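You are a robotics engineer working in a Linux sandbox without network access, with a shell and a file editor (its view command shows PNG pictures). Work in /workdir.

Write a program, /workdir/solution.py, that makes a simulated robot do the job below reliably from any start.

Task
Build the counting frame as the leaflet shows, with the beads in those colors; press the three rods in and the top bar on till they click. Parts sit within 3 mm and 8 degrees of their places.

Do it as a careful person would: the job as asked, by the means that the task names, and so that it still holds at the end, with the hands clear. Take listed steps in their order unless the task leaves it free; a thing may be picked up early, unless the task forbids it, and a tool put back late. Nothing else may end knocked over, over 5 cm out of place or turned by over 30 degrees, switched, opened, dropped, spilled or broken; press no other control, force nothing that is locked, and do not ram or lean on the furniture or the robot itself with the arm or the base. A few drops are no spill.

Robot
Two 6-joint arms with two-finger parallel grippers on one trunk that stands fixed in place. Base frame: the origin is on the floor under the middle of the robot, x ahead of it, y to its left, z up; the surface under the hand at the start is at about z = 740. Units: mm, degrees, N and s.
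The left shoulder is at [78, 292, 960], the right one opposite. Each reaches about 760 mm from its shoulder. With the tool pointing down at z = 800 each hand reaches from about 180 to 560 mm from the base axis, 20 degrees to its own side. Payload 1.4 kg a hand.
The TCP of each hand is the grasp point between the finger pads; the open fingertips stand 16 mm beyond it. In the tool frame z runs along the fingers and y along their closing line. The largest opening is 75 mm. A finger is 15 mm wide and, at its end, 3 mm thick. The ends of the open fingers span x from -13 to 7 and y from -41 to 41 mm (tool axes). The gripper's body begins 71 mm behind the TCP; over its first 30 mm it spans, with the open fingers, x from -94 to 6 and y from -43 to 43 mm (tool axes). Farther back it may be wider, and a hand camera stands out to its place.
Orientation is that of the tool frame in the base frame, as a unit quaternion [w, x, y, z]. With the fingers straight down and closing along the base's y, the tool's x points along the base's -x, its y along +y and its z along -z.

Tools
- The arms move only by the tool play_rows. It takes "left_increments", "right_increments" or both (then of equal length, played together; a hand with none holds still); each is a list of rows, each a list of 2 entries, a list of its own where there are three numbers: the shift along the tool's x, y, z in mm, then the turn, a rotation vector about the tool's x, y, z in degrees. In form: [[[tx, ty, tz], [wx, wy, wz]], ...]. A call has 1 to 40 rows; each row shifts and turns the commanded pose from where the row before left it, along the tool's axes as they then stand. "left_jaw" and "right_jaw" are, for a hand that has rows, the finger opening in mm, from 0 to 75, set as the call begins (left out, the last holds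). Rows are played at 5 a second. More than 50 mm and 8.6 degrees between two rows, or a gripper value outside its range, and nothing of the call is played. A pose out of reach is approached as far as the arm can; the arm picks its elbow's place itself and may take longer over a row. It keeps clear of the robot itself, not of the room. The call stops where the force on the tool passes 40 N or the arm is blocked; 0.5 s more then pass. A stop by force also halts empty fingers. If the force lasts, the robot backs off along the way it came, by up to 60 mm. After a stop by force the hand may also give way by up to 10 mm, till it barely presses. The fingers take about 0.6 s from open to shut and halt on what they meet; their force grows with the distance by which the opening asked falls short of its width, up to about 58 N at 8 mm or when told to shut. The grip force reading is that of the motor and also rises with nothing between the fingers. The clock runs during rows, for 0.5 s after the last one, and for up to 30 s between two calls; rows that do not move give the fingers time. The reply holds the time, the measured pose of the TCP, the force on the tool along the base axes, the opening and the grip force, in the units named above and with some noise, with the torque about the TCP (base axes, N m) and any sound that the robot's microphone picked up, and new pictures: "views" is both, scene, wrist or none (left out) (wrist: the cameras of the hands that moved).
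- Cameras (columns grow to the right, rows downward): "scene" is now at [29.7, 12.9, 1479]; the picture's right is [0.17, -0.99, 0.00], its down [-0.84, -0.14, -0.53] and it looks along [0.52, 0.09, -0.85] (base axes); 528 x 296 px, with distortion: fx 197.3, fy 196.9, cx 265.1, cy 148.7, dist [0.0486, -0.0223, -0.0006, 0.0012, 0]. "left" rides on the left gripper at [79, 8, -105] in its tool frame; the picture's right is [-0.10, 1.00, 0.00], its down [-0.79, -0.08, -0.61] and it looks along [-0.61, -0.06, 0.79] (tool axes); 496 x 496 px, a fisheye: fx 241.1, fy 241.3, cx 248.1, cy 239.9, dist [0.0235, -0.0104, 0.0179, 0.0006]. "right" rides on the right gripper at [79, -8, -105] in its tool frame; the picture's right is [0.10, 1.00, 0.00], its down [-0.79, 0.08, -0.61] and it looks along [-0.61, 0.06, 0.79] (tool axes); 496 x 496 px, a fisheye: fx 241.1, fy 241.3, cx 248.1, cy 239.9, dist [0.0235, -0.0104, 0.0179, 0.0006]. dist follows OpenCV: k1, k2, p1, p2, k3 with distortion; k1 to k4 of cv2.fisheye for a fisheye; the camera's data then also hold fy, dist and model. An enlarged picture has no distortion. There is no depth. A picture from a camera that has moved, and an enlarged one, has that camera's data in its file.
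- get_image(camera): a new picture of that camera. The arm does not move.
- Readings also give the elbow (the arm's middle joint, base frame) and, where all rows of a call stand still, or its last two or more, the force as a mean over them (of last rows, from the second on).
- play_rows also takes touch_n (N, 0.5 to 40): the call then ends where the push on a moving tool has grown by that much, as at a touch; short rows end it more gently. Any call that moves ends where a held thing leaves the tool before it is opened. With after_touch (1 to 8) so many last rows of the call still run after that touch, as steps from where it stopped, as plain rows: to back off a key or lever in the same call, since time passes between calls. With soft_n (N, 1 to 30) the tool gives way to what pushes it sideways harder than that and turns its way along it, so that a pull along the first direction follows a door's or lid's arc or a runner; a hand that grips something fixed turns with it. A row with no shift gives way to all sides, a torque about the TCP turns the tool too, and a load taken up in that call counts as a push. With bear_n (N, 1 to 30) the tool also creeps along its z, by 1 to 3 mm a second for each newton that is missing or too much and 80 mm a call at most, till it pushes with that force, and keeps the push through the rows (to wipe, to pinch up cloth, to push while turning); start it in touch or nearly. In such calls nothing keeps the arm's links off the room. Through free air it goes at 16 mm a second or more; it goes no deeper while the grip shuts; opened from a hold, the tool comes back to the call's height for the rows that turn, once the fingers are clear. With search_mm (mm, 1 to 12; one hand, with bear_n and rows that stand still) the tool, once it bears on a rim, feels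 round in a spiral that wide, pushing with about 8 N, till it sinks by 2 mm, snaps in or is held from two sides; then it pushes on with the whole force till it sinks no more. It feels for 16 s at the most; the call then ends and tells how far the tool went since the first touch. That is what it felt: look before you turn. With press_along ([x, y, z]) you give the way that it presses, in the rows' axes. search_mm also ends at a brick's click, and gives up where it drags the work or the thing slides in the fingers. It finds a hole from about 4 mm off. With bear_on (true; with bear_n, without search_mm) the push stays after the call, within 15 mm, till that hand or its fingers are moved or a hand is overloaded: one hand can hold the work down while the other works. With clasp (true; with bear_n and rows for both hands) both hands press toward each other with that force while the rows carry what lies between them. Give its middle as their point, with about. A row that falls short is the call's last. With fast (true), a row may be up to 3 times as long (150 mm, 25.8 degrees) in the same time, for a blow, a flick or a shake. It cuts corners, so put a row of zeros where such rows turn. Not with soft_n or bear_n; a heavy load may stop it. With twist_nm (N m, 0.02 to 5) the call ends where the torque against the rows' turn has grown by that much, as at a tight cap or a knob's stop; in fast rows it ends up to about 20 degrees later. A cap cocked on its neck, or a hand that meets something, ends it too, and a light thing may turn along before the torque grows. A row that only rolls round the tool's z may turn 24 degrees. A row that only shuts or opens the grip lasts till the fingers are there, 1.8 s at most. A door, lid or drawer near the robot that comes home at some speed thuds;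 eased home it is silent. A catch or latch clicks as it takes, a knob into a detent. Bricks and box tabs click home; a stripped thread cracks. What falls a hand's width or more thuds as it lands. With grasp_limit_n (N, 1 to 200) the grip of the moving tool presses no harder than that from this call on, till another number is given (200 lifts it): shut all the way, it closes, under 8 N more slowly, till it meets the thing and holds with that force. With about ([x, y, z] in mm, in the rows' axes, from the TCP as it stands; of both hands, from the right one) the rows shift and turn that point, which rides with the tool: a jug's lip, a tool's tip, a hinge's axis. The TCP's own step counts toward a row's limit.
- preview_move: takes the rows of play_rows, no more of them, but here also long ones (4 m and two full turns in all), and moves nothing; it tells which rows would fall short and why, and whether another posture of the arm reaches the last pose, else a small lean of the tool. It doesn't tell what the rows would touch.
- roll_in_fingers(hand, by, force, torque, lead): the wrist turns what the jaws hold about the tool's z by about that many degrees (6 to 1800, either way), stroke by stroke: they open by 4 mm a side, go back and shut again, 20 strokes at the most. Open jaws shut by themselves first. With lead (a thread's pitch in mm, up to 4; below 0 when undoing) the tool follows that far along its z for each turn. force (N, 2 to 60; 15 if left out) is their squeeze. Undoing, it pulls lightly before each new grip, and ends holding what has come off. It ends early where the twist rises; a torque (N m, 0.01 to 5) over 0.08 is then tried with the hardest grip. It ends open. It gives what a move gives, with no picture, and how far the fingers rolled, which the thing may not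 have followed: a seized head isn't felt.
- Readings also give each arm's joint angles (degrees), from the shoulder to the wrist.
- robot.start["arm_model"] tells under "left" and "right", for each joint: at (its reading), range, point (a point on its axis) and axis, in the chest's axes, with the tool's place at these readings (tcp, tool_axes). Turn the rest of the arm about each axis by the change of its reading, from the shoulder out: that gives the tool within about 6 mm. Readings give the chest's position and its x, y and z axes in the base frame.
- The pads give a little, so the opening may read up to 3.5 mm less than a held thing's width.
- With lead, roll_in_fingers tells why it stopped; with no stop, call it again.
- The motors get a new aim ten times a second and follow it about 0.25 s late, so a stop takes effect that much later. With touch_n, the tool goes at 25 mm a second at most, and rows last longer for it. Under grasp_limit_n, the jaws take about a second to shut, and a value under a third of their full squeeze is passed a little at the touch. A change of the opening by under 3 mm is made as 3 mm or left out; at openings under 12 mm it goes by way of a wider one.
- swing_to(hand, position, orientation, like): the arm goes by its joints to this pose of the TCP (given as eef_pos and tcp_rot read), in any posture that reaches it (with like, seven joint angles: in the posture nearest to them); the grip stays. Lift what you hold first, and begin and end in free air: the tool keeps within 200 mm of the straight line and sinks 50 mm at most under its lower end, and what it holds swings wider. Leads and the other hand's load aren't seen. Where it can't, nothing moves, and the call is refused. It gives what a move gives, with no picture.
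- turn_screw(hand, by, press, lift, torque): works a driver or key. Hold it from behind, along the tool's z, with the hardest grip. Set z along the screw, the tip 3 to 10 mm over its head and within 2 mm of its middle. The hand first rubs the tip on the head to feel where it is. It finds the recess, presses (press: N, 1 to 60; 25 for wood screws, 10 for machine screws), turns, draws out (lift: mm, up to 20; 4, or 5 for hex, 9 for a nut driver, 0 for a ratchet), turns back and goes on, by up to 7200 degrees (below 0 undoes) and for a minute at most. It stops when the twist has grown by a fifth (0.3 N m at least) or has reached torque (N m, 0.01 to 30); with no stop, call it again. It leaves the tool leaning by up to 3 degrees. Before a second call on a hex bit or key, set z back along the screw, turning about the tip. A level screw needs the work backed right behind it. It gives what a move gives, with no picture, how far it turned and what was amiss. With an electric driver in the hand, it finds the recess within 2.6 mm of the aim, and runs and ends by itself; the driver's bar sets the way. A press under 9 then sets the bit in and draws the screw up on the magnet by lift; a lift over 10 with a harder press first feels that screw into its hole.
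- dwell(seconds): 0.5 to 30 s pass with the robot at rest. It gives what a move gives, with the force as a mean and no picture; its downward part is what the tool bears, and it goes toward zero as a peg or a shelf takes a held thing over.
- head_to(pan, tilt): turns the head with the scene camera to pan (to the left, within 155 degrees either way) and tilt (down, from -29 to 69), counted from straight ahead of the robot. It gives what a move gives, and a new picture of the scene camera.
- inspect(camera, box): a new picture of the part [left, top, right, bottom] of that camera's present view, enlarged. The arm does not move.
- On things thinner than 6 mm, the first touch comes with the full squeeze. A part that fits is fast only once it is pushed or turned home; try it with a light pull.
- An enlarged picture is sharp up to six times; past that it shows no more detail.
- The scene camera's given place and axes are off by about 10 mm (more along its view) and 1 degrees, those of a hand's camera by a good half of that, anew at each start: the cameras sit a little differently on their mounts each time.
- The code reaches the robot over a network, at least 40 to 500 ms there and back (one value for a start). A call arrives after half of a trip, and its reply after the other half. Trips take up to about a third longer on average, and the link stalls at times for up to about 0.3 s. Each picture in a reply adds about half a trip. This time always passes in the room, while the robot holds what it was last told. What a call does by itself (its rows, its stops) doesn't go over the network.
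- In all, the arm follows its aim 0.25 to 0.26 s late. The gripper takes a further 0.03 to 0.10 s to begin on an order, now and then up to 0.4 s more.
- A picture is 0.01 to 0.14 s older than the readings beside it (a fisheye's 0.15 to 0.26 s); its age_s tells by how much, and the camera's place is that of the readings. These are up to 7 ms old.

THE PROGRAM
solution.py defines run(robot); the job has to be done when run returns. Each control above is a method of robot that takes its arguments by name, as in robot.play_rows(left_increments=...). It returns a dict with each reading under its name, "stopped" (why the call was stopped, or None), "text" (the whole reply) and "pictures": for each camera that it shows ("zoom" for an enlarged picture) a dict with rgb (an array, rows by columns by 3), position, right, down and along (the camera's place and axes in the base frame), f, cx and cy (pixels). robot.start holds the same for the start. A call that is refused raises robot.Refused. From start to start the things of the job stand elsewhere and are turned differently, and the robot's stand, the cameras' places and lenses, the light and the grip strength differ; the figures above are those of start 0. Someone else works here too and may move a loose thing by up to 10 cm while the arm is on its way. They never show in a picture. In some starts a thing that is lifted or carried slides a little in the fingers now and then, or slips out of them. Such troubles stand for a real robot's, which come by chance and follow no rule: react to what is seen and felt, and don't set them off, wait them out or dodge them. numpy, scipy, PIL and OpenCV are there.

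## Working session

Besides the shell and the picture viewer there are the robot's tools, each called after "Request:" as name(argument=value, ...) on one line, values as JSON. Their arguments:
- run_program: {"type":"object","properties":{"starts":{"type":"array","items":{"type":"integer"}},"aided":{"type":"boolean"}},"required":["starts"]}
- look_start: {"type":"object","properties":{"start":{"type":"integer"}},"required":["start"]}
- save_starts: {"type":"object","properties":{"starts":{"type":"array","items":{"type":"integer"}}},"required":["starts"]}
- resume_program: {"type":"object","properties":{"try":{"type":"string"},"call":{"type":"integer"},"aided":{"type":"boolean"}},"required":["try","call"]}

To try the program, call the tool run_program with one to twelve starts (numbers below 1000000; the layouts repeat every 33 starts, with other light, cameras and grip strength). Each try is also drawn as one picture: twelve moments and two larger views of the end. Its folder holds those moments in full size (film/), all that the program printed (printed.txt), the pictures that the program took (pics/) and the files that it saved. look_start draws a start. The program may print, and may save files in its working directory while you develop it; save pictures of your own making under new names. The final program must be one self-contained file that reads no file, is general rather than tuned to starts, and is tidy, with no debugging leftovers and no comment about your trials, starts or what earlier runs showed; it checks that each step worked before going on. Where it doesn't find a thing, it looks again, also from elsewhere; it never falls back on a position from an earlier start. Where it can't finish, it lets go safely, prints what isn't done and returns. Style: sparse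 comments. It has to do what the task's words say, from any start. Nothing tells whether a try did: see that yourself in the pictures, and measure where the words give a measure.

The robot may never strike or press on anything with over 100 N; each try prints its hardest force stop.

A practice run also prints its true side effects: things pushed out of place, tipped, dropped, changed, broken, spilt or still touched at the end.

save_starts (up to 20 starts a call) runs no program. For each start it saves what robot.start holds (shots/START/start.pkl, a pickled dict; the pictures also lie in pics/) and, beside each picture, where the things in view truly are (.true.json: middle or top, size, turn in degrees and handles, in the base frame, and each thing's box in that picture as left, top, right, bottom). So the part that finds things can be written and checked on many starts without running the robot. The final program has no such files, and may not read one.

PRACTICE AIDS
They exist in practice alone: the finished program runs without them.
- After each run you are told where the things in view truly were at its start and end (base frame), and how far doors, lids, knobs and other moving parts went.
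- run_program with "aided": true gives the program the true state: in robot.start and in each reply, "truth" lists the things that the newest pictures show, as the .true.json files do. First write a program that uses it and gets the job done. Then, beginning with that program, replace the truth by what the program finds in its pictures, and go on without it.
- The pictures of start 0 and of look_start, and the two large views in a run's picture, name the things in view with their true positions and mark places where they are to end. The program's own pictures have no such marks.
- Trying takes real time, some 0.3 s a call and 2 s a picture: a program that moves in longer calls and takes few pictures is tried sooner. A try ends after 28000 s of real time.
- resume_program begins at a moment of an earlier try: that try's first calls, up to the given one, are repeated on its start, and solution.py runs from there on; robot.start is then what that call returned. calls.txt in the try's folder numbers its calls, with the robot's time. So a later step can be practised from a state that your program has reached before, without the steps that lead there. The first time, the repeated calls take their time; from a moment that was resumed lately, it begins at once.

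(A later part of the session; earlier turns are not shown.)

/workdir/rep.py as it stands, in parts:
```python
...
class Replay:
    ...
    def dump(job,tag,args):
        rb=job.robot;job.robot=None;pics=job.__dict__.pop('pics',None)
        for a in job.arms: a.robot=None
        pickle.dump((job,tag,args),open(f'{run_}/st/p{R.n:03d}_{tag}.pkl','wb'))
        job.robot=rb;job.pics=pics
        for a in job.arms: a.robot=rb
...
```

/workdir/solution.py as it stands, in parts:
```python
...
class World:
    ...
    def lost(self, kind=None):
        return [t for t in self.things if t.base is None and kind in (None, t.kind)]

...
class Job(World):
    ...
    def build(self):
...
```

Request:
run_program(starts=[5,8,11,16,17,18,19,2,7,10])

```text
start 5: the program ran to its end; ended at 965 s after 535 calls; force stops 0; side effects: none; picture: runs/024_start5/film.png
truly, at the start (base frame, mm): counting frame foot middle [545.0, -24.0, 816.0], turned -84.0 degrees; red bead middle [537.0, 150.0, 748.0], turned 151.0 degrees; red bead middle [548.0, -181.0, 748.0], turned 65.0 degrees; red bead middle [347.0, -95.0, 748.0], turned 97.0 degrees; red bead middle [344.0, 7.0, 748.0], turned 91.0 degrees; blue bead middle [507.0, 216.0, 748.0], turned -81.0 degrees; blue bead middle [450.0, -15.0, 748.0], turned 153.0 degrees; blue bead middle [424.0, 217.0, 748.0], turned -170.0 degrees; blue bead middle [624.0, 245.0, 748.0], turned 89.0 degrees; green bead middle [359.0, -230.0, 748.0], turned -111.0 degrees; green bead middle [468.0, -184.0, 748.0], turned -106.0 degrees; green bead middle [455.0, -116.0, 748.0], turned -8.0 degrees; green bead middle [407.0, 278.0, 748.0], turned -22.0 degrees; yellow bead middle [352.0, -147.0, 748.0], turned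 95.0 degrees; yellow bead middle [335.0, 104.0, 748.0], turned 5.0 degrees; yellow bead middle [453.0, 132.0, 748.0], turned 147.0 degrees
truly, at the end (base frame, mm): counting frame foot middle [545.0, -24.0, 816.0], turned -84.0 degrees; red bead middle [541.0, 18.0, 788.0], turned 91.0 degrees; red bead middle [541.0, 18.0, 820.0], turned 73.0 degrees; red bead middle [541.0, 18.0, 804.0], turned 56.0 degrees; red bead middle [541.0, 18.0, 772.0], turned 61.0 degrees; blue bead middle [544.0, -24.0, 772.0], turned -69.0 degrees; blue bead middle [545.0, -24.0, 820.0], turned 153.0 degrees; blue bead middle [544.0, -24.0, 788.0], turned 142.0 degrees; blue bead middle [544.0, -24.0, 804.0], turned 82.0 degrees; green bead middle [549.0, -66.0, 804.0], turned -51.0 degrees; green bead middle [549.0, -66.0, 772.0], turned -125.0 degrees; green bead middle [549.0, -66.0, 788.0], turned -26.0 degrees; green bead middle [549.0, -66.0, 820.0], turned -106.0 degrees; yellow bead middle [549.0, -66.0, 860.0], turned 157.0 degrees; yellow bead middle [545.0, -24.0, 860.0], turned 7.0 degrees; yellow bead middle [541.0, 18.0, 860.0], turned 116.0 degrees
behind beam [654.  97.] rake beam [654.  97.] [-82.  22.] found beam [587. 121. 746.] 0 1.00 |0 m [3. 1. 3.] s3.1:2:3 miss13 s1.8:1:2 F10 |1 s1.8:1:2 F10 |2 s1.8:1:-1 F14 |3 |4 |5 |6 |7 |8 |9 |10 |11 |12 |13 |14 |15 retry foot p109 
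  !! #400 p109 the foot part is not where it was !! retry beam p118 retry foot p118 
  !! #414 p118 the foot part is not where it was !! lay [510. 204.] d4 |16 |17 |18 |19 F14 The counting frame is built.

start 8: the program ran to its end; ended at 986 s after 545 calls; force stops 0; side effects: none; picture: runs/024_start8/film.png
truly, at the start (base frame, mm): counting frame foot middle [570.0, -100.0, 816.0], turned -90.0 degrees; red bead middle [650.0, 147.0, 748.0], turned 50.0 degrees; red bead middle [429.0, 99.0, 748.0], turned 101.0 degrees; red bead middle [534.0, -320.0, 748.0], turned -49.0 degrees; red bead middle [492.0, 176.0, 748.0], turned -67.0 degrees; blue bead middle [554.0, 142.0, 748.0], turned -139.0 degrees; blue bead middle [341.0, -164.0, 748.0], turned -80.0 degrees; blue bead middle [350.0, 141.0, 748.0], turned 67.0 degrees; blue bead middle [540.0, 38.0, 748.0], turned 179.0 degrees; green bead middle [552.0, -383.0, 748.0], turned -91.0 degrees; green bead middle [745.0, -302.0, 748.0], turned -19.0 degrees; green bead middle [470.0, -310.0, 748.0], turned -56.0 degrees; green bead middle [555.0, -245.0, 748.0], turned 110.0 degrees; yellow bead middle [339.0, -35.0, 748.0], turned -61.0 degrees; yellow bead middle [656.0, -44.0, 748.0], turned -41.0 degrees; yellow bead middle [609.0, 79.0, 748.0], turned 110.0 degrees
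truly, at the end (base frame, mm): counting frame foot middle [557.0, -104.0, 816.0], turned -95.0 degrees; red bead middle [560.0, -62.0, 820.0], turned 62.0 degrees; red bead middle [560.0, -62.0, 788.0], turned 100.0 degrees; red bead middle [560.0, -61.0, 772.0], turned -39.0 degrees; red bead middle [560.0, -62.0, 804.0], turned -119.0 degrees; blue bead middle [557.0, -104.0, 804.0], turned -178.0 degrees; blue bead middle [557.0, -104.0, 788.0], turned -90.0 degrees; blue bead middle [557.0, -104.0, 772.0], turned 9.0 degrees; blue bead middle [556.0, -104.0, 820.0], turned -171.0 degrees; green bead middle [553.0, -146.0, 788.0], turned 3.0 degrees; green bead middle [552.0, -145.0, 820.0], turned 29.0 degrees; green bead middle [553.0, -146.0, 772.0], turned 33.0 degrees; green bead middle [553.0, -146.0, 804.0], turned 50.0 degrees; yellow bead middle [556.0, -104.0, 860.0], turned -60.0 degrees; yellow bead middle [560.0, -62.0, 860.0], turned -32.0 degrees; yellow bead middle [553.0, -146.0, 860.0], turned -179.0 degrees
haul -32 [-20.   0.] [ 558. -101.] -97 [-1.  4.  2.] [ 557. -106.] -94 behind green [ 744. -304.] behind yellow [657. -45.] room-6 lay [358.  68.] room-3 |0 s1.8:1:2 F14 |1 m [ 3. -0.  3.] s1.8:1:2 F10 |2 s1.8:-1:-2 F10 |3 |4 |5 |6 |7 |8 bl51 |9 |10 stuck7 |11 |12 |13 |14 R52c23 lay [ 518. -300.] |15 R(44,61)c5 retry beam p109 
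  !! #416 p109 the beam part is not where it was !! retry beam p118 
  !! #430 p118 the beam part is not where it was !! lay [ 462. -116.] |16 fo61 |17 fo60 |18 fo62 |19 F10 The counting frame is built.

start 11: the program ran to its end; ended at 879 s after 504 calls; force stops 0; side effects: none; picture: runs/024_start11/film.png
truly, at the start (base frame, mm): counting frame foot middle [512.0, -64.0, 816.0], turned -92.0 degrees; red bead middle [503.0, 101.0, 748.0], turned 172.0 degrees; red bead middle [612.0, 195.0, 748.0], turned -69.0 degrees; red bead middle [343.0, -362.0, 748.0], turned 78.0 degrees; red bead middle [363.0, 5.0, 748.0], turned 19.0 degrees; blue bead middle [375.0, 189.0, 748.0], turned 59.0 degrees; blue bead middle [405.0, -371.0, 748.0], turned 39.0 degrees; blue bead middle [312.0, 152.0, 748.0], turned 141.0 degrees; blue bead middle [360.0, -147.0, 748.0], turned -119.0 degrees; green bead middle [493.0, -308.0, 748.0], turned -177.0 degrees; green bead middle [304.0, -276.0, 748.0], turned -16.0 degrees; green bead middle [632.0, -232.0, 748.0], turned 104.0 degrees; green bead middle [610.0, 32.0, 748.0], turned -103.0 degrees; yellow bead middle [599.0, -99.0, 748.0], turned -72.0 degrees; yellow bead middle [294.0, 221.0, 748.0], turned 166.0 degrees; yellow bead middle [381.0, 70.0, 748.0], turned -64.0 degrees
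truly, at the end (base frame, mm): counting frame foot middle [512.0, -64.0, 816.0], turned -92.0 degrees; red bead middle [514.0, -22.0, 788.0], turned 99.0 degrees; red bead middle [513.0, -22.0, 804.0], turned -177.0 degrees; red bead middle [513.0, -22.0, 820.0], turned -128.0 degrees; red bead middle [513.0, -21.0, 772.0], turned 34.0 degrees; blue bead middle [513.0, -63.0, 820.0], turned 74.0 degrees; blue bead middle [512.0, -63.0, 772.0], turned 122.0 degrees; blue bead middle [512.0, -63.0, 804.0], turned 146.0 degrees; blue bead middle [512.0, -64.0, 788.0], turned -81.0 degrees; green bead middle [511.0, -106.0, 772.0], turned -89.0 degrees; green bead middle [511.0, -105.0, 804.0], turned 173.0 degrees; green bead middle [511.0, -105.0, 788.0], turned -172.0 degrees; green bead middle [511.0, -106.0, 820.0], turned -100.0 degrees; yellow bead middle [511.0, -106.0, 860.0], turned -79.0 degrees; yellow bead middle [512.0, -63.0, 860.0], turned 149.0 degrees; yellow bead middle [514.0, -22.0, 860.0], turned -60.0 degrees
missing ['green'] search 611 27 |0 s1.8:0:2 F14 |1 s3.5:26:3 miss15 s2.7:3:2 miss12 s2.7:2:3 F14 |2 s1.8:1:1 F18 |3 retry red p34 found red [324.  52. 748.] 0 0.99 
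  !! #166 p34 the red part is not where it was !! lost red [324.  52.] found red [311.  67. 748.] 0 1.00 d3 <thud> |4 |5 |6 |7 |8 |9 |10 |11 |12 |13 |14 |15 |16 |17 |18 |19 F10 The counting frame is built.

start 16: the program ran to its end; ended at 914 s after 458 calls; force stops 0; side effects: none; picture: runs/024_start16/film.png
truly, at the start (base frame, mm): counting frame foot middle [470.0, -50.0, 816.0], turned -90.0 degrees; red bead middle [583.0, 192.0, 748.0], turned 2.0 degrees; red bead middle [446.0, 148.0, 748.0], turned 157.0 degrees; red bead middle [401.0, -209.0, 748.0], turned -126.0 degrees; red bead middle [567.0, 68.0, 748.0], turned -65.0 degrees; blue bead middle [389.0, 215.0, 748.0], turned 64.0 degrees; blue bead middle [240.0, 140.0, 748.0], turned 164.0 degrees; blue bead middle [289.0, 304.0, 748.0], turned -107.0 degrees; green bead middle [478.0, -295.0, 748.0], turned 179.0 degrees; green bead middle [338.0, -182.0, 748.0], turned -101.0 degrees; green bead middle [244.0, -272.0, 748.0], turned 98.0 degrees; green bead middle [579.0, -42.0, 748.0], turned 105.0 degrees; yellow bead middle [239.0, -170.0, 748.0], turned -123.0 degrees; yellow bead middle [250.0, 16.0, 748.0], turned 111.0 degrees; yellow bead middle [323.0, 161.0, 748.0], turned 117.0 degrees; middle beam middle [362.0, 6.0, 746.0], turned -105.0 degrees
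truly, at the end (base frame, mm): counting frame foot middle [470.0, -50.0, 816.0], turned -90.0 degrees; red bead middle [470.0, -8.0, 804.0], turned -74.0 degrees; red bead middle [470.0, -8.0, 788.0], turned 90.0 degrees; red bead middle [470.0, -8.0, 772.0], turned -31.0 degrees; red bead middle [470.0, -8.0, 820.0], turned -110.0 degrees; blue bead middle [470.0, -50.0, 804.0], turned 10.0 degrees; blue bead middle [470.0, -50.0, 788.0], turned 6.0 degrees; blue bead middle [470.0, -50.0, 772.0], turned 166.0 degrees; blue bead middle [469.0, -50.0, 820.0], turned -168.0 degrees; green bead middle [470.0, -92.0, 788.0], turned -99.0 degrees; green bead middle [470.0, -92.0, 772.0], turned -56.0 degrees; green bead middle [470.0, -92.0, 820.0], turned 112.0 degrees; green bead middle [470.0, -92.0, 804.0], turned 132.0 degrees; yellow bead middle [470.0, -93.0, 860.0], turned -88.0 degrees; yellow bead middle [470.0, -50.0, 860.0], turned 86.0 degrees; yellow bead middle [470.0, -8.0, 860.0], turned 108.0 degrees
|0 s1.8:0:3 F14 |1 s2.3:1:2 F6 |2 s1.8:-1:1 F14 |3 |4 |5 |6 |7 |8 d3 |9 |10 |11 |12 |13 |14 |15 |16 |17 fo60 |18 |19 F14 The counting frame is built.

start 17: the program ran to its end; ended at 836 s after 314 calls; force stops 0; side effects: none; picture: runs/024_start17/film.png
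truly, at the start (base frame, mm): counting frame foot middle [550.0, -50.0, 816.0], turned 91.0 degrees; red bead middle [407.0, 150.0, 748.0], turned -138.0 degrees; red bead middle [636.0, 223.0, 748.0], turned 174.0 degrees; red bead middle [468.0, -291.0, 748.0], turned -97.0 degrees; red bead middle [376.0, -227.0, 748.0], turned -154.0 degrees; blue bead middle [540.0, 144.0, 748.0], turned -171.0 degrees; blue bead middle [448.0, -220.0, 748.0], turned -19.0 degrees; blue bead middle [474.0, 117.0, 748.0], turned 136.0 degrees; blue bead middle [411.0, 78.0, 748.0], turned -108.0 degrees; green bead middle [551.0, -272.0, 748.0], turned -46.0 degrees; green bead middle [693.0, -278.0, 748.0], turned -54.0 degrees; green bead middle [680.0, -173.0, 748.0], turned 131.0 degrees; green bead middle [555.0, 234.0, 748.0], turned -118.0 degrees; yellow bead middle [658.0, -22.0, 748.0], turned -48.0 degrees; yellow bead middle [343.0, 142.0, 748.0], turned -43.0 degrees; yellow bead middle [665.0, 121.0, 748.0], turned 58.0 degrees
truly, at the end (base frame, mm): counting frame foot middle [551.0, -50.0, 816.0], turned 91.0 degrees; red bead middle [407.0, 150.0, 748.0], turned -138.0 degrees; red bead middle [636.0, 223.0, 748.0], turned 174.0 degrees; red bead middle [468.0, -291.0, 748.0], turned -97.0 degrees; red bead middle [376.0, -227.0, 748.0], turned -154.0 degrees; blue bead middle [540.0, 144.0, 748.0], turned -171.0 degrees; blue bead middle [448.0, -220.0, 748.0], turned -19.0 degrees; blue bead middle [474.0, 117.0, 748.0], turned 136.0 degrees; blue bead middle [411.0, 78.0, 748.0], turned -108.0 degrees; green bead middle [549.0, -298.0, 748.0], turned 3.0 degrees; green bead middle [693.0, -278.0, 748.0], turned -54.0 degrees; green bead middle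 [680.0, -173.0, 748.0], turned 131.0 degrees; green bead middle [555.0, 234.0, 748.0], turned -118.0 degrees; yellow bead middle [658.0, -22.0, 748.0], turned -48.0 degrees; yellow bead middle [343.0, 142.0, 748.0], turned -43.0 degrees; yellow bead middle [665.0, 121.0, 748.0], turned 58.0 degrees
room-8 |0 s1.8:2:2 F14 |1 
  !! #64 p20 the right arm stopped: let go at [ 551. -247.  884.] !! lost green [ 551. -273.] found green [ 548. -300.  748.] 0 1.00 retry rod p29 
  !! #78 p29 the rod part is not where it was !! lost beam [465. -66.] found beam [436. -69. 746.] 0 1.00 lay [ 478. -100.] <thud> s3.1:7:4 miss15 s1.8:2:1 F10 |2 retry rod p44 
  !! #142 p44 the rod part is not where it was !! missing ['rod'] search 510 504 search 474 -31 search 510 504 search 474 -31 search 471 -101 search 640 -80 search 640 100 search 640 -260 room-1 search 640 280 search 480 -80 search 480 100 search 480 -260 search 480 280 search 320 -80 search 320 100 search 320 -260 search 320 280 
  !! #198 p68 a rod part can't be found !! missing ['rod'] search 445 564 room-19 
  !! #208 p75 there is no clear way !! missing ['rod'] search 807 -192 search 510 504 search 445 564 search 474 -35 search 474 -35 search 471 -101 search 640 -80 search 640 100 search 640 -260 room-0 search 640 280 search 480 -80 search 480 100 search 480 -260 search 480 280 search 320 -80 search 320 100 search 320 -260 search 320 280 
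  !! #260 p99 a rod part can't be found !! missing ['rod'] search 510 504 search 807 -196 search 474 -35 search 474 -35 search 807 -196 search 471 -101 search 640 -80 search 640 100 search 640 -260 room-0 search 640 280 search 480 -80 search 480 100 search 480 -260 search 480 280 search 320 -80 search 320 100 search 320 -260 search 320 280 
  !! #311 p122 a rod part can't be found !! Not finished, as a rod part can't be found. Still to be fitted: rod, red, red, red, red, blue, blue, blue, blue, green, green, green, green, beam, yellow, yellow, yellow, bar

start 18: the program ran to its end; ended at 376 s after 232 calls; force stops 0; side effects: none; picture: runs/024_start18/film.png
truly, at the start (base frame, mm): counting frame foot middle [459.0, 15.0, 816.0], turned -93.0 degrees; red bead middle [384.0, 178.0, 748.0], turned 93.0 degrees; red bead middle [454.0, 201.0, 748.0], turned 173.0 degrees; red bead middle [431.0, -160.0, 748.0], turned 18.0 degrees; red bead middle [277.0, 283.0, 748.0], turned 118.0 degrees; blue bead middle [534.0, 179.0, 748.0], turned 109.0 degrees; blue bead middle [344.0, -238.0, 748.0], turned 172.0 degrees; blue bead middle [252.0, -25.0, 748.0], turned 94.0 degrees; blue bead middle [252.0, 380.0, 748.0], turned 3.0 degrees; green bead middle [550.0, -95.0, 748.0], turned 17.0 degrees; green bead middle [555.0, -21.0, 748.0], turned -92.0 degrees; green bead middle [586.0, -213.0, 748.0], turned 157.0 degrees; green bead middle [280.0, 129.0, 748.0], turned -75.0 degrees; yellow bead middle [314.0, -165.0, 748.0], turned 3.0 degrees; yellow bead middle [351.0, 247.0, 748.0], turned -128.0 degrees; yellow bead middle [502.0, 265.0, 748.0], turned -2.0 degrees
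truly, at the end (base frame, mm): counting frame foot middle [459.0, 15.0, 816.0], turned -93.0 degrees; red bead middle [384.0, 178.0, 748.0], turned 93.0 degrees; red bead middle [454.0, 201.0, 748.0], turned 173.0 degrees; red bead middle [431.0, -160.0, 748.0], turned 18.0 degrees; red bead middle [277.0, 283.0, 748.0], turned 118.0 degrees; blue bead middle [534.0, 179.0, 748.0], turned 109.0 degrees; blue bead middle [344.0, -238.0, 748.0], turned 172.0 degrees; blue bead middle [252.0, -25.0, 748.0], turned 94.0 degrees; blue bead middle [252.0, 380.0, 748.0], turned 3.0 degrees; green bead middle [550.0, -95.0, 748.0], turned 17.0 degrees; green bead middle [555.0, -21.0, 748.0], turned -92.0 degrees; green bead middle [586.0, -213.0, 748.0], turned 157.0 degrees; green bead middle [280.0, 129.0, 748.0], turned -75.0 degrees; yellow bead middle [314.0, -165.0, 748.0], turned 3.0 degrees; yellow bead middle [351.0, 247.0, 748.0], turned -128.0 degrees; yellow bead middle [502.0, 265.0, 748.0], turned -2.0 degrees
|0 
  !! #35 p16 the right arm stopped: let go at [ 408. -217.  877.] !! retry rod p25 
  !! #49 p25 the rod part is not where it was !! lost beam [373. -15.] found beam [346.  -3. 746.] 0 1.00 lay [ 478. -196.] 
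  !! #73 p34 the right arm stopped: let go at [ 427. -216.  874.] !! lost rod [ 474. -194.] missing ['rod'] room-1 retry rod p43 
  !! #87 p43 the rod part is not where it was !! lost beam [347.  -2.] found beam [331.  66. 746.] 0 1.00 missing ['rod'] lay [ 478. -196.] s1.8:2:2 F14 |1 retry rod p58 found rod [ 482. -129.  757.] 102 0.75 
  !! #138 p58 the rod part is not where it was !! missing ['rod'] m [ -5.  -0. -15.] s2.3:7:4 miss14 
  !! #193 p70 the right arm stopped: stopped in row 3 (right hand): the held thing left the tool; the commanded pose is now the measured one !! DROPPED missing ['rod', 'rod'] search 683 -104 found rod [544.  45. 746.] 90 0.80 
  !! #209 p79 no rod part is within reach !! missing ['rod'] 
  !! #218 p86 no rod part is within reach !! missing ['rod'] 
  !! #227 p93 no rod part is within reach !! Not finished, as no rod part is within reach. Still to be fitted: rod, rod, red, red, red, red, blue, blue, blue, blue, green, green, green, green, beam, yellow, yellow, yellow, bar

start 19: the program ran to its end; ended at 1369 s after 614 calls; force stops 0; side effects: none; picture: runs/024_start19/film.png
truly, at the start (base frame, mm): counting frame foot middle [456.0, -145.0, 816.0], turned -94.0 degrees; red bead middle [549.0, -227.0, 748.0], turned 16.0 degrees; red bead middle [250.0, 181.0, 748.0], turned -45.0 degrees; red bead middle [600.0, -383.0, 748.0], turned -166.0 degrees; red bead middle [398.0, -2.0, 748.0], turned -128.0 degrees; blue bead middle [314.0, 56.0, 748.0], turned 31.0 degrees; blue bead middle [248.0, -294.0, 748.0], turned 163.0 degrees; blue bead middle [398.0, 127.0, 748.0], turned -75.0 degrees; blue bead middle [509.0, 75.0, 748.0], turned -22.0 degrees; green bead middle [323.0, -309.0, 748.0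], turned -10.0 degrees; green bead middle [253.0, -370.0, 748.0], turned -79.0 degrees; green bead middle [238.0, -204.0, 748.0], turned -100.0 degrees; green bead middle [249.0, -76.0, 748.0], turned -163.0 degrees; yellow bead middle [411.0, -357.0, 748.0], turned -7.0 degrees; yellow bead middle [619.0, 111.0, 748.0], turned 6.0 degrees; yellow bead middle [573.0, -118.0, 748.0], turned -41.0 degrees
truly, at the end (base frame, mm): counting frame foot middle [454.0, -144.0, 816.0], turned -95.0 degrees; red bead middle [555.0, -234.0, 748.0], turned 2.0 degrees; red bead middle [250.0, 181.0, 748.0], turned -45.0 degrees; red bead middle [600.0, -383.0, 748.0], turned -166.0 degrees; red bead middle [398.0, -2.0, 748.0], turned -128.0 degrees; blue bead middle [314.0, 56.0, 748.0], turned 31.0 degrees; blue bead middle [248.0, -294.0, 748.0], turned 163.0 degrees; blue bead middle [398.0, 127.0, 748.0], turned -75.0 degrees; blue bead middle [509.0, 75.0, 748.0], turned -22.0 degrees; green bead middle [323.0, -309.0, 748.0], turned -10.0 degrees; green bead middle [253.0, -370.0, 748.0], turned -79.0 degrees; green bead middle [238.0, -204.0, 748.0], turned -100.0 degrees; green bead middle [249.0, -76.0, 748.0], turned -163.0 degrees; yellow bead middle [411.0, -357.0, 748.0], turned -7.0 degrees; yellow bead middle [619.0, 111.0, 748.0], turned 6.0 degrees; yellow bead middle [573.0, -118.0, 748.0], turned -41.0 degrees
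|0 
  !! #35 p16 the right arm stopped: let go at [ 509. -246.  892.] !! retry rod p25 
  !! #49 p25 the rod part is not where it was !! lost beam [ 359. -141.] found beam [ 339. -135.  746.] 0 1.00 lay [438.  36.] <thud> 
  !! #73 p34 the right arm stopped: let go at [ 499. -203.  892.] !! DROPPED lost rod [436.  35.] lost red [ 548. -227.] found rod [502.   2. 746.] 90 0.87 found red [ 555. -233.  748.] 0 1.00 missing ['rod'] s1.8:1:0 F14 |1 s1.8:0:2 F18 seat 0.63/59 [-0. -0.] |2 search 341 472 search 341 472 search 501 -205 search 640 -80 search 640 100 search 640 -260 search 640 280 search 480 -80 search 480 100 search 480 -260 search 480 280 search 320 -80 search 320 100 search 320 -260 search 320 280 
  !! #188 p64 a rod part can't be found !! missing ['rod'] search 703 -321 search 405 403 search 345 472 search 345 472 search 703 -321 search 501 -205 search 640 -80 search 640 100 search 640 -260 search 640 280 search 480 -80 search 480 100 search 480 -260 search 480 280 search 320 -80 search 320 100 search 320 -260 search 320 280 
  !! #246 p89 a rod part can't be found !! missing ['rod'] search 409 403 search 703 -321 search 345 472 search 345 472 search 409 403 search 703 -321 search 501 -205 found rod [ 509. -182.  752.] 88 0.77 retry rod p105 d13 m [6. 2. 2.] lay [382.  44.] room-1 d5 s2.3:0:3 miss12 s1.8:-2:2 miss13 s2.3:-1:2 miss13 s1.8:-0:2 miss13 s1.8:-1:2 miss12 s3.1:11:3 miss15 
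  !! #390 p121 a rod doesn't go into its hole !! room-8 s1.8:-2:1 miss12 s2.7:7:2 miss14 s2.7:8:4 miss14 s2.7:8:4 miss14 s1.8:-3:1 miss12 s2.7:6:5 miss14 
  !! #499 p140 a rod doesn't go into its hole !! room-6 lay [454.  52.] s1.8:-0:2 miss12 s1.8:-2:2 miss13 s1.8:-1:3 miss13 s1.8:-2:3 miss13 s1.8:-1:2 miss13 s1.8:-2:1 miss13 
  !! #602 p161 a rod doesn't go into its hole !! Not finished, as a rod doesn't go into its hole. Still to be fitted: rod, red, red, red, red, blue, blue, blue, blue, green, green, green, green, beam, yellow, yellow, yellow, bar
lay [454.  52.]

start 2: the program ran to its end; ended at 1235 s after 675 calls; force stops 0; side effects: none; picture: runs/024_start2/film.png
truly, at the start (base frame, mm): counting frame foot middle [468.0, -60.0, 816.0], turned -87.0 degrees; red bead middle [436.0, 86.0, 748.0], turned 173.0 degrees; red bead middle [560.0, -2.0, 748.0], turned 86.0 degrees; red bead middle [277.0, -305.0, 748.0], turned 111.0 degrees; red bead middle [286.0, 121.0, 748.0], turned 89.0 degrees; blue bead middle [505.0, 141.0, 748.0], turned -24.0 degrees; blue bead middle [369.0, -212.0, 748.0], turned -29.0 degrees; blue bead middle [254.0, 206.0, 748.0], turned -27.0 degrees; blue bead middle [636.0, 282.0, 748.0], turned 57.0 degrees; green bead middle [241.0, -37.0, 748.0], turned -3.0 degrees; green bead middle [442.0, -221.0, 748.0], turned -75.0 degrees; green bead middle [458.0, -344.0, 748.0], turned 49.0 degrees; green bead middle [286.0, 298.0, 748.0], turned -124.0 degrees; yellow bead middle [461.0, -281.0, 748.0], turned 125.0 degrees; yellow bead middle [244.0, 47.0, 748.0], turned 112.0 degrees; yellow bead middle [479.0, 230.0, 748.0], turned -65.0 degrees
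truly, at the end (base frame, mm): counting frame foot middle [467.0, -60.0, 816.0], turned -87.0 degrees; red bead middle [465.0, -18.0, 788.0], turned -123.0 degrees; red bead middle [465.0, -18.0, 820.0], turned -170.0 degrees; red bead middle [465.0, -18.0, 804.0], turned 90.0 degrees; red bead middle [465.0, -18.0, 772.0], turned 107.0 degrees; blue bead middle [467.0, -60.0, 804.0], turned -97.0 degrees; blue bead middle [467.0, -60.0, 772.0], turned 57.0 degrees; blue bead middle [467.0, -59.0, 788.0], turned 4.0 degrees; blue bead middle [467.0, -60.0, 820.0], turned -20.0 degrees; green bead middle [470.0, -101.0, 804.0], turned 5.0 degrees; green bead middle [470.0, -102.0, 788.0], turned 11.0 degrees; green bead middle [469.0, -102.0, 772.0], turned -109.0 degrees; green bead middle [470.0, -101.0, 820.0], turned -120.0 degrees; yellow bead middle [466.0, -18.0, 860.0], turned 173.0 degrees; yellow bead middle [470.0, -102.0, 860.0], turned 82.0 degrees; yellow bead middle [467.0, -60.0, 860.0], turned -110.0 degrees
|0 
  !! #35 p16 the right arm stopped: let go at [ 408. -236.  878.] !! 
  !! #46 p23 the right arm stopped: stopped in row 27 (right hand): the held thing left the tool; the commanded pose is now the measured one !! DROPPED lost beam [379. -52.] found beam [375. -13. 746.] 0 1.00 missing ['rod'] s1.8:1:2 F14 |1 s2.3:2:2 F14 |2 search 321 -276 found rod [ 321. -276.  746.] 90 0.95 lay [342.  92.] d6 d3 s1.8:-0:2 miss13 s1.8:-1:1 miss14 s1.8:-1:3 miss13 s1.8:-2:1 miss13 s1.8:0:1 F14 |3 |4 
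  !! #253 p63 the left arm stopped: let go at [544.   8. 944.] !! DROPPED missing ['red'] |5 |6 search 620 20 found red [614.  19. 756.] 61 0.90 d3 |7 |8 |9 |10 |11 
  !! #416 p113 the right arm stopped: let go at [ 471. -290.  840.] !! DROPPED found green [ 468. -410.  748.] 0 1.00 |12 |13 |14 retry green p136 found green [231. 267. 748.] 0 0.91 
  !! #481 p136 the green part is not where it was !! |15 |16 |17 
  !! #557 p160 the left arm stopped: let go at [389. 172. 842.] !! DROPPED found yellow [413. 160. 748.] 0 1.00 fo50 |18 fo60 |19 
  !! #610 p178 the right arm stopped: let go at [363. -34. 929.] !! DROPPED found bar [348. -32. 749.] 0 0.99 
  !! #627 p186 the right arm stopped: let go at [358. -36. 878.] !! DROPPED found bar [352. -31. 749.] 0 0.99 F10 The counting frame is built.

start 7: the program ran to its end; ended at 864 s after 355 calls; force stops 0; side effects: none; picture: runs/024_start7/film.png
truly, at the start (base frame, mm): counting frame foot middle [473.0, -202.0, 816.0], turned -96.0 degrees; red bead middle [321.0, -57.0, 748.0], turned 46.0 degrees; red bead middle [256.0, 62.0, 748.0], turned 17.0 degrees; red bead middle [577.0, -322.0, 748.0], turned -152.0 degrees; red bead middle [389.0, 89.0, 748.0], turned -125.0 degrees; blue bead middle [293.0, 3.0, 748.0], turned 167.0 degrees; blue bead middle [299.0, -390.0, 748.0], turned 14.0 degrees; blue bead middle [442.0, -53.0, 748.0], turned 57.0 degrees; blue bead middle [420.0, -406.0, 748.0], turned -82.0 degrees; green bead middle [582.0, -195.0, 748.0], turned 139.0 degrees; green bead middle [404.0, -474.0, 748.0], turned 4.0 degrees; green bead middle [342.0, -496.0, 748.0], turned -54.0 degrees; green bead middle [324.0, 84.0, 748.0], turned 9.0 degrees; yellow bead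 middle [243.0, -129.0, 748.0], turned -41.0 degrees; yellow bead middle [546.0, -10.0, 748.0], turned 47.0 degrees; yellow bead middle [589.0, -126.0, 748.0], turned 115.0 degrees
truly, at the end (base frame, mm): counting frame foot middle [471.0, -199.0, 816.0], turned -97.0 degrees; red bead middle [321.0, -57.0, 748.0], turned 46.0 degrees; red bead middle [256.0, 62.0, 748.0], turned 17.0 degrees; red bead middle [577.0, -322.0, 748.0], turned -152.0 degrees; red bead middle [389.0, 89.0, 748.0], turned -125.0 degrees; blue bead middle [293.0, 3.0, 748.0], turned 167.0 degrees; blue bead middle [299.0, -390.0, 748.0], turned 14.0 degrees; blue bead middle [442.0, -53.0, 748.0], turned 57.0 degrees; blue bead middle [420.0, -406.0, 748.0], turned -82.0 degrees; green bead middle [582.0, -195.0, 748.0], turned 139.0 degrees; green bead middle [404.0, -474.0, 748.0], turned 4.0 degrees; green bead middle [342.0, -496.0, 748.0], turned -54.0 degrees; green bead middle [324.0, 84.0, 748.0], turned 9.0 degrees; yellow bead middle [243.0, -129.0, 748.0], turned -41.0 degrees; yellow bead middle [546.0, -10.0, 748.0], turned 47.0 degrees; yellow bead middle [589.0, -126.0, 748.0], turned 115.0 degrees
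|0 
  !! #35 p16 the right arm stopped: let go at [ 492. -391.  872.] !! retry rod p25 
  !! #49 p25 the rod part is not where it was !! lay [422.  20.] <thud> s1.8:1:2 F14 |1 s1.8:1:2 F14 |2 retry rod p42 
  !! #126 p42 the rod part is not where it was !! missing ['rod'] search 405 355 search 473 -11 found rod [470.  -9. 746.] 86 0.77 ro59 d5 ro53 m [ 2. -2. -1.] lay [430.  20.] 
  !! #156 p54 the left arm stopped: let go at [436.  18. 797.] !! DROPPED missing ['rod'] search 429 13 search 405 355 search 429 13 search 341 419 search 341 419 search 405 355 search 434 15 search 640 -80 search 640 100 search 640 -260 search 640 280 search 480 -80 search 480 100 search 480 -260 search 480 280 search 320 -80 search 320 100 found rod [432.  16. 746.] 90 0.85 ro61 lay [422.  20.] retry rod p82 
  !! #227 p82 the rod part is not where it was !! missing ['rod'] search 417 17 search 417 17 search 405 355 search 341 419 search 695 -353 search 695 -353 search 421 18 search 640 -80 search 640 100 search 640 -260 search 640 280 search 480 -80 search 480 100 search 480 -260 search 480 280 search 320 -80 search 320 100 found rod [420.  19. 746.] 90 0.91 retry rod p108 ro55 retry rod p110 
  !! #294 p110 the rod part is not where it was !! ro42 s2.3:1:2 
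  !! #330 p119 the left arm stopped: stopped in row 4 (left hand): the arm was blocked; the commanded pose is now the measured one !! Not finished, as the left arm stopped: stopped in row 4 (left hand): the arm was blocked; the commanded pose is now the measured one. Still to be fitted: rod, red, red, red, red, blue, blue, blue, blue, green, green, green, green, beam, yellow, yellow, yellow, bar
lay [422.  20.] room-0 
  !! #331 p119 the left arm stopped: row 20 (row 20: joint 4 at its end (1 is at the shoulder); short by 18.0 mm and 5.0 degrees) !! lay [422.  20.]

start 10: the program ran to its end; ended at 1273 s after 656 calls; force stops 0; side effects: none; picture: runs/024_start10/film.png
truly, at the start (base frame, mm): counting frame foot middle [499.0, -123.0, 816.0], turned -91.0 degrees; red bead middle [334.0, 126.0, 748.0], turned 88.0 degrees; red bead middle [607.0, 210.0, 748.0], turned 147.0 degrees; red bead middle [356.0, -313.0, 748.0], turned 153.0 degrees; red bead middle [400.0, 25.0, 748.0], turned 87.0 degrees; blue bead middle [389.0, 138.0, 748.0], turned 160.0 degrees; blue bead middle [341.0, -393.0, 748.0], turned -121.0 degrees; blue bead middle [487.0, 37.0, 748.0], turned 104.0 degrees; blue bead middle [452.0, 132.0, 748.0], turned 56.0 degrees; green bead middle [631.0, -207.0, 748.0], turned 77.0 degrees; green bead middle [274.0, -352.0, 748.0], turned 82.0 degrees; green bead middle [439.0, -338.0, 748.0], turned 42.0 degrees; green bead middle [522.0, 126.0, 748.0], turned 67.0 degrees; yellow bead middle [296.0, -294.0, 748.0], turned 112.0 degrees; yellow bead middle [597.0, -130.0, 748.0], turned 88.0 degrees; yellow bead middle [336.0, 211.0, 748.0], turned -76.0 degrees
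truly, at the end (base frame, mm): counting frame foot middle [498.0, -123.0, 816.0], turned -92.0 degrees; red bead middle [499.0, -81.0, 772.0], turned 110.0 degrees; red bead middle [499.0, -81.0, 820.0], turned 90.0 degrees; red bead middle [500.0, -81.0, 804.0], turned -85.0 degrees; red bead middle [499.0, -82.0, 788.0], turned 120.0 degrees; blue bead middle [498.0, -123.0, 788.0], turned -178.0 degrees; blue bead middle [498.0, -123.0, 772.0], turned -7.0 degrees; blue bead middle [498.0, -123.0, 804.0], turned 167.0 degrees; blue bead middle [498.0, -123.0, 820.0], turned 11.0 degrees; green bead middle [497.0, -165.0, 788.0], turned 151.0 degrees; green bead middle [497.0, -165.0, 804.0], turned 30.0 degrees; green bead middle [497.0, -165.0, 772.0], turned 135.0 degrees; green bead middle [497.0, -165.0, 820.0], turned 110.0 degrees; yellow bead middle [497.0, -165.0, 860.0], turned 25.0 degrees; yellow bead middle [499.0, -123.0, 860.0], turned 82.0 degrees; yellow bead middle [499.0, -81.0, 860.0], turned -96.0 degrees
|0 
  !! #35 p16 the right arm stopped: let go at [ 424. -214.  897.] !! retry rod p25 
  !! #49 p25 the rod part is not where it was !! lost beam [ 385. -119.] lost bar [313. -84.] found beam [ 304. -124.  746.] 0 0.78 found bar [284. -83. 749.] 0 1.00 lay [350.  12.] <thud> 
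  !! #73 p34 the right arm stopped: let go at [ 541. -342.  878.] !! lost rod [349.  13.] missing ['rod'] retry rod p43 
  !! #87 p43 the rod part is not where it was !! missing ['rod'] lay [350.  12.] s1.8:0:0 F18 |1 retry rod p58 
  !! #139 p58 the rod part is not where it was !! missing ['rod', 'rod'] search 401 -31 found rod [351. -49. 746.] 90 0.79 retry rod p68 found rod [351. -46. 746.] 90 0.88 
  !! #157 p68 the rod part is not where it was !! found rod [406. -37. 746.] 90 0.78 s1.8:-0:1 F18 |2 lay [350.  12.] s2.7:1:3 F18 |3 |4 |5 |6 |7 fo60 |8 |9 fo57 |10 |11 |12 d3 |13 |14 |15 rake beam [ 306. -124.] [ 39. 145.] found beam [344.  21. 746.] 0 1.00 
  !! #517 p164 the right arm stopped: let go at [350.  40. 840.] !! DROPPED found beam [357.  22. 746.] 0 1.00 |16 |17 |18 |19 
  !! #611 p192 the right arm stopped: let go at [292. -64. 885.] !! DROPPED found bar [287. -79. 749.] 0 1.00 F18 The counting frame is built.
```

```bash
cd /workdir && cat v2.py; cat off.py; (python rep.py runs/024_start5 >/dev/null; python rep.py runs/024_start17 >/dev/null) & (python rep.py runs/024_start8 > /dev/null; python rep.py runs/024_start7 > /dev/null); wait; ls runs/024_start17/st | tr '\n' ' '
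```

```text
# v2.py sc run:n ... : overlay after a look (zoom only with z)
exec(open('off.py').read())
ims=[];sc=float(sys.argv[1])
for a in sys.argv[2:]:
    run,n=a.split(':')[:2];job,(args,kw)=state('runs/'+run,int(n)-1);arm=args[0]
    try: job.look(*args,**kw)
    except Trouble as e: print(e)
    for pic in job.pics[a.endswith('z'):]: ims.append(overlay(job,arm,pic,set(list(args[1:])),sc*496/pic.size[0]))
    print(a,job.robot.n,arm.name,[t.kind for t in args[1:]],arm.q,arm.pose[:3,3])
sheet(ims,2)
import sys,glob,json,pickle,time
import os
_fs=sorted(glob.glob('src/*.py'))
if os.environ.get('OLD'):
    exec(open('runs/'+os.environ['OLD']+'/solution.py').read());_fs=[f for f in _fs if f[4] in os.environ.get('NEW','')]
exec(''.join(open(f).read() for f in _fs))
np.set_printoptions(precision=1,suppress=True,linewidth=200)
def data(f):
    d=json.load(open(f[:-4]+'.json'));d['rgb']=cv2.imread(f)[...,::-1];return d
class Fake:
    class Refused(Exception): pass
    def __init__(s,run):
        s.n=int(run.split('start')[1].strip('/'));s.start=pickle.load(open(f'shots/{s.n%33}/start.pkl','rb'))
        s.files=sorted(glob.glob(run+'/pics/*.png'),key=lambda f:int(f.split('/')[-1].split('_')[0]));
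        for f in s.files[:3]: s.start['pictures'][f[:-4].split('_')[-1]]=data(f)
        s.files=s.files[4:]
    def get_image(s,camera): return {'pictures':{camera:data(s.files.pop(0))}}
    def inspect(s,camera,box): return {'pictures':{'zoom':data(s.files.pop(0))}}
def truth(n):
    th={}
    for f in glob.glob(f'shots/{n%33}/pics/*.true.json'):
        for t in json.load(open(f))['things']: th[(t['name'],tuple(t['centre']))]=t
    return list(th.values())
def paint(pic,sc=1): return cv2.resize((np.clip(pic.rgb*.6,0,1)*255).astype(np.uint8)[...,::-1],None,fx=sc,fy=sc,interpolation=cv2.INTER_CUBIC).copy()
def draw(img,pic,model,T,screens=(),sc=1,mm=1.2):
    P,uv,n,c=visible_edges(pic,model,T,screens)
    if len(P)<3: return img
    scale=np.maximum(mm*pic.f[0]/norm(carry(T,P),axis=1),2);o,w=find_edges(pic,uv,n,c,scale,scale.mean()/mm)[:2]
    for a,oo,ww,s in zip(uv,o,w,scale):
        ok=ww>.15 and abs(oo)<max(.9,.45*s)
        cv2.circle(img,tuple((((a+.5)*sc-.5)*16).astype(int)),14,(0,255,0) if ok else (255,0,255),-1,cv2.LINE_AA,4)
    return img
def note(*a): print(*a,end=' ')
class Pics:
    class Refused(Exception): pass
    def __init__(s,run,n):
        s.files=sorted(glob.glob(run+'/pics/*.png'),key=lambda f:int(f.split('/')[-1].split('_')[0]))[4:];s.n=n;s.log=[]
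    def get_image(s,camera): s.n+=1;return {'pictures':{camera:data(s.files[s.n-1])}}
    def inspect(s,camera,box): s.n+=1;return {'pictures':{'zoom':data(s.files[s.n-1])}}
def state(run,n,tag='look'):
    """the state before the look that took picture number n (0-based) or the last before"""
    fs=[f for f in sorted(glob.glob(f'{run}/st/p*_{tag}.pkl')) if int(f.split('/')[-1][1:4])<=n]
    job,tag,args=pickle.load(open(fs[-1],'rb'));job.robot=Pics(run,int(fs[-1].split('/')[-1][1:4]))
    for a in job.arms: a.robot=job.robot
    return job,args
def overlay(job,eye,pic,things,sc=1.5):
    img=paint(pic,sc)
    for t in things:
        T=job.relation(eye,pic,t)[0];draw(img,pic,t.model,T,job.screens(eye,pic,t,T),sc)
    return img
def sheet(ims,cols,f='tmp/m.png'):
    H=max(i.shape[0] for i in ims);W=max(i.shape[1] for i in ims);rows=(len(ims)+cols-1)//cols
    m=np.zeros((rows*H,cols*W,3),np.uint8)
    for k,i in enumerate(ims): m[k//cols*H:k//cols*H+i.shape[0],k%cols*W:k%cols*W+i.shape[1]]=i
    cv2.imwrite(f,m)
def readings(run):
    """for each picture, the last readings of both arms"""
    out=[];last={}
    for k,a,r in pickle.load(open(run+'/log.pkl','rb')):
        if k in('get_image','inspect'): out.append(dict(last))
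        else: last.update({k:v for k,v in r.items() if k!='heard'})
    return out
p000_survey.pkl p007_calibrate.pkl p011_calibrate.pkl p015_fetch.pkl p015_look.pkl p016_look.pkl p018_look.pkl p019_fetch.pkl p019_look.pkl p020_survey.pkl p027_fetch.pkl p027_look.pkl p029_survey.pkl p036_fetch.pkl p037_look.pkl p038_look.pkl p040_look.pkl p042_look.pkl p043_fetch.pkl p043_look.pkl p044_survey.pkl p051_fetch.pkl p068_survey.pkl p075_fetch.pkl p075_survey.pkl p082_fetch.pkl p099_survey.pkl p106_fetch.pkl 
```

```bash
cd /workdir && python v2.py 1.2 024_start5:109 024_start8:109
```

```text
retry foot p109 the foot part is not where it was
024_start5:109 109 left ['beam', 'foot'] [ 26.3  57.6  38.6  52.2  50.3 -44.9] [546.6 -31.5 928.2]
retry beam p109 the beam part is not where it was
024_start8:109 109 right ['beam', 'foot'] [  4.1  52.9  45.4  74.8  44.1 -76.5] [ 550.4 -173.   924.1]
```

View /workdir/tmp/m.png

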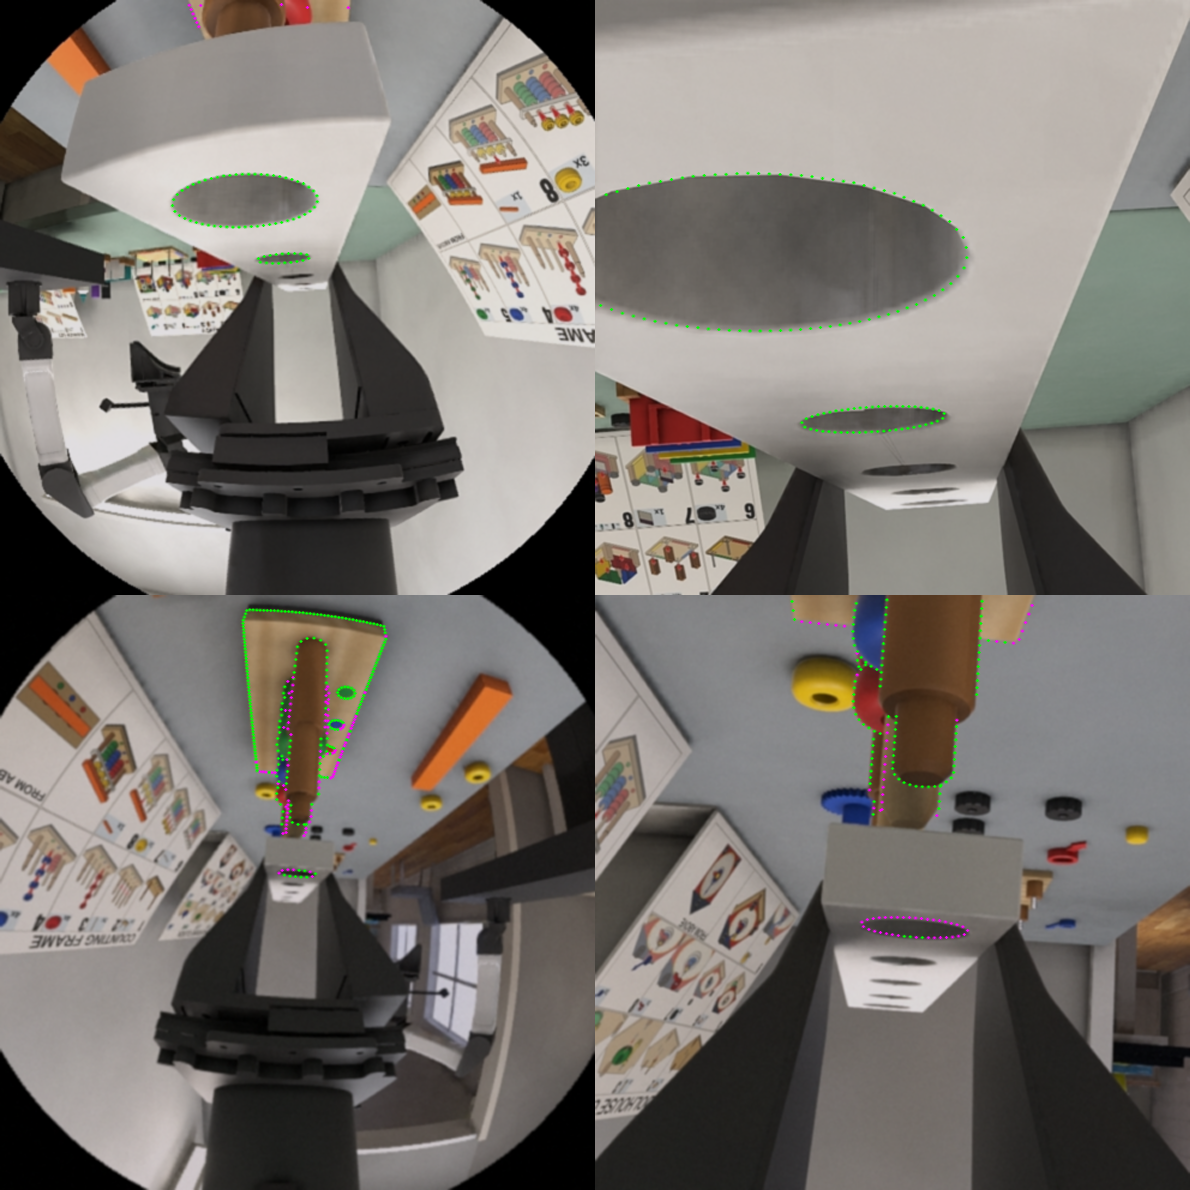

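```bash
cd /workdir && cat > fr.py <<'E'
# fr.py RUN : replay, dumping the state before each find with lost things -> st/pNNN_find.pkl (with pics)
import sys,pickle,os
A=sys.argv[1:];import rep
run_='runs/'+A[0];exec(open(run_+'/solution.py').read())
def note(*a): pass
R=rep.Replay(run_);os.makedirs(run_+'/st',exist_ok=True);f0=World.find;last=int(A[1]) if len(A)>1 else 999
def find(job,eye,pics):
    if R.n>last: raise rep.End()
    if job.lost() and R.n>8:
        job.robot=None;p=job.__dict__.pop('pics')
        for a in job.arms: a.robot=None
        pickle.dump((job,'find',(eye,len(pics))),open(f'{run_}/st/p{R.n-len(pics):03d}_find.pkl','wb'))
        job.robot=R;job.pics=p
        for a in job.arms: a.robot=R
    f0(job,eye,pics)
World.find=find
try: Job(R).build()
except rep.End: pass
E
(python fr.py 024_start7 82; python fr.py 024_start19 50; python fr.py 024_start18 80) & (python fr.py 024_start17 57; python fr.py 024_start10 70; python fr.py 024_start2 45); wait; for r in 7 17 19 18 10 2; do echo $r $(ls runs/024_start$r/st | grep find | cut -c2-4); done
```

```text
7 041 043 049 050 055 061 062 063 064 065 066 067 068 069 070 071 072 073 074 075 076 077 081
17 021 030 043 045 051 052 053 054 055 056
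19 026 035 049
18 026 035 044 057 059 071 077
10 026 035 044 057 059 065 067
2 024 038
```

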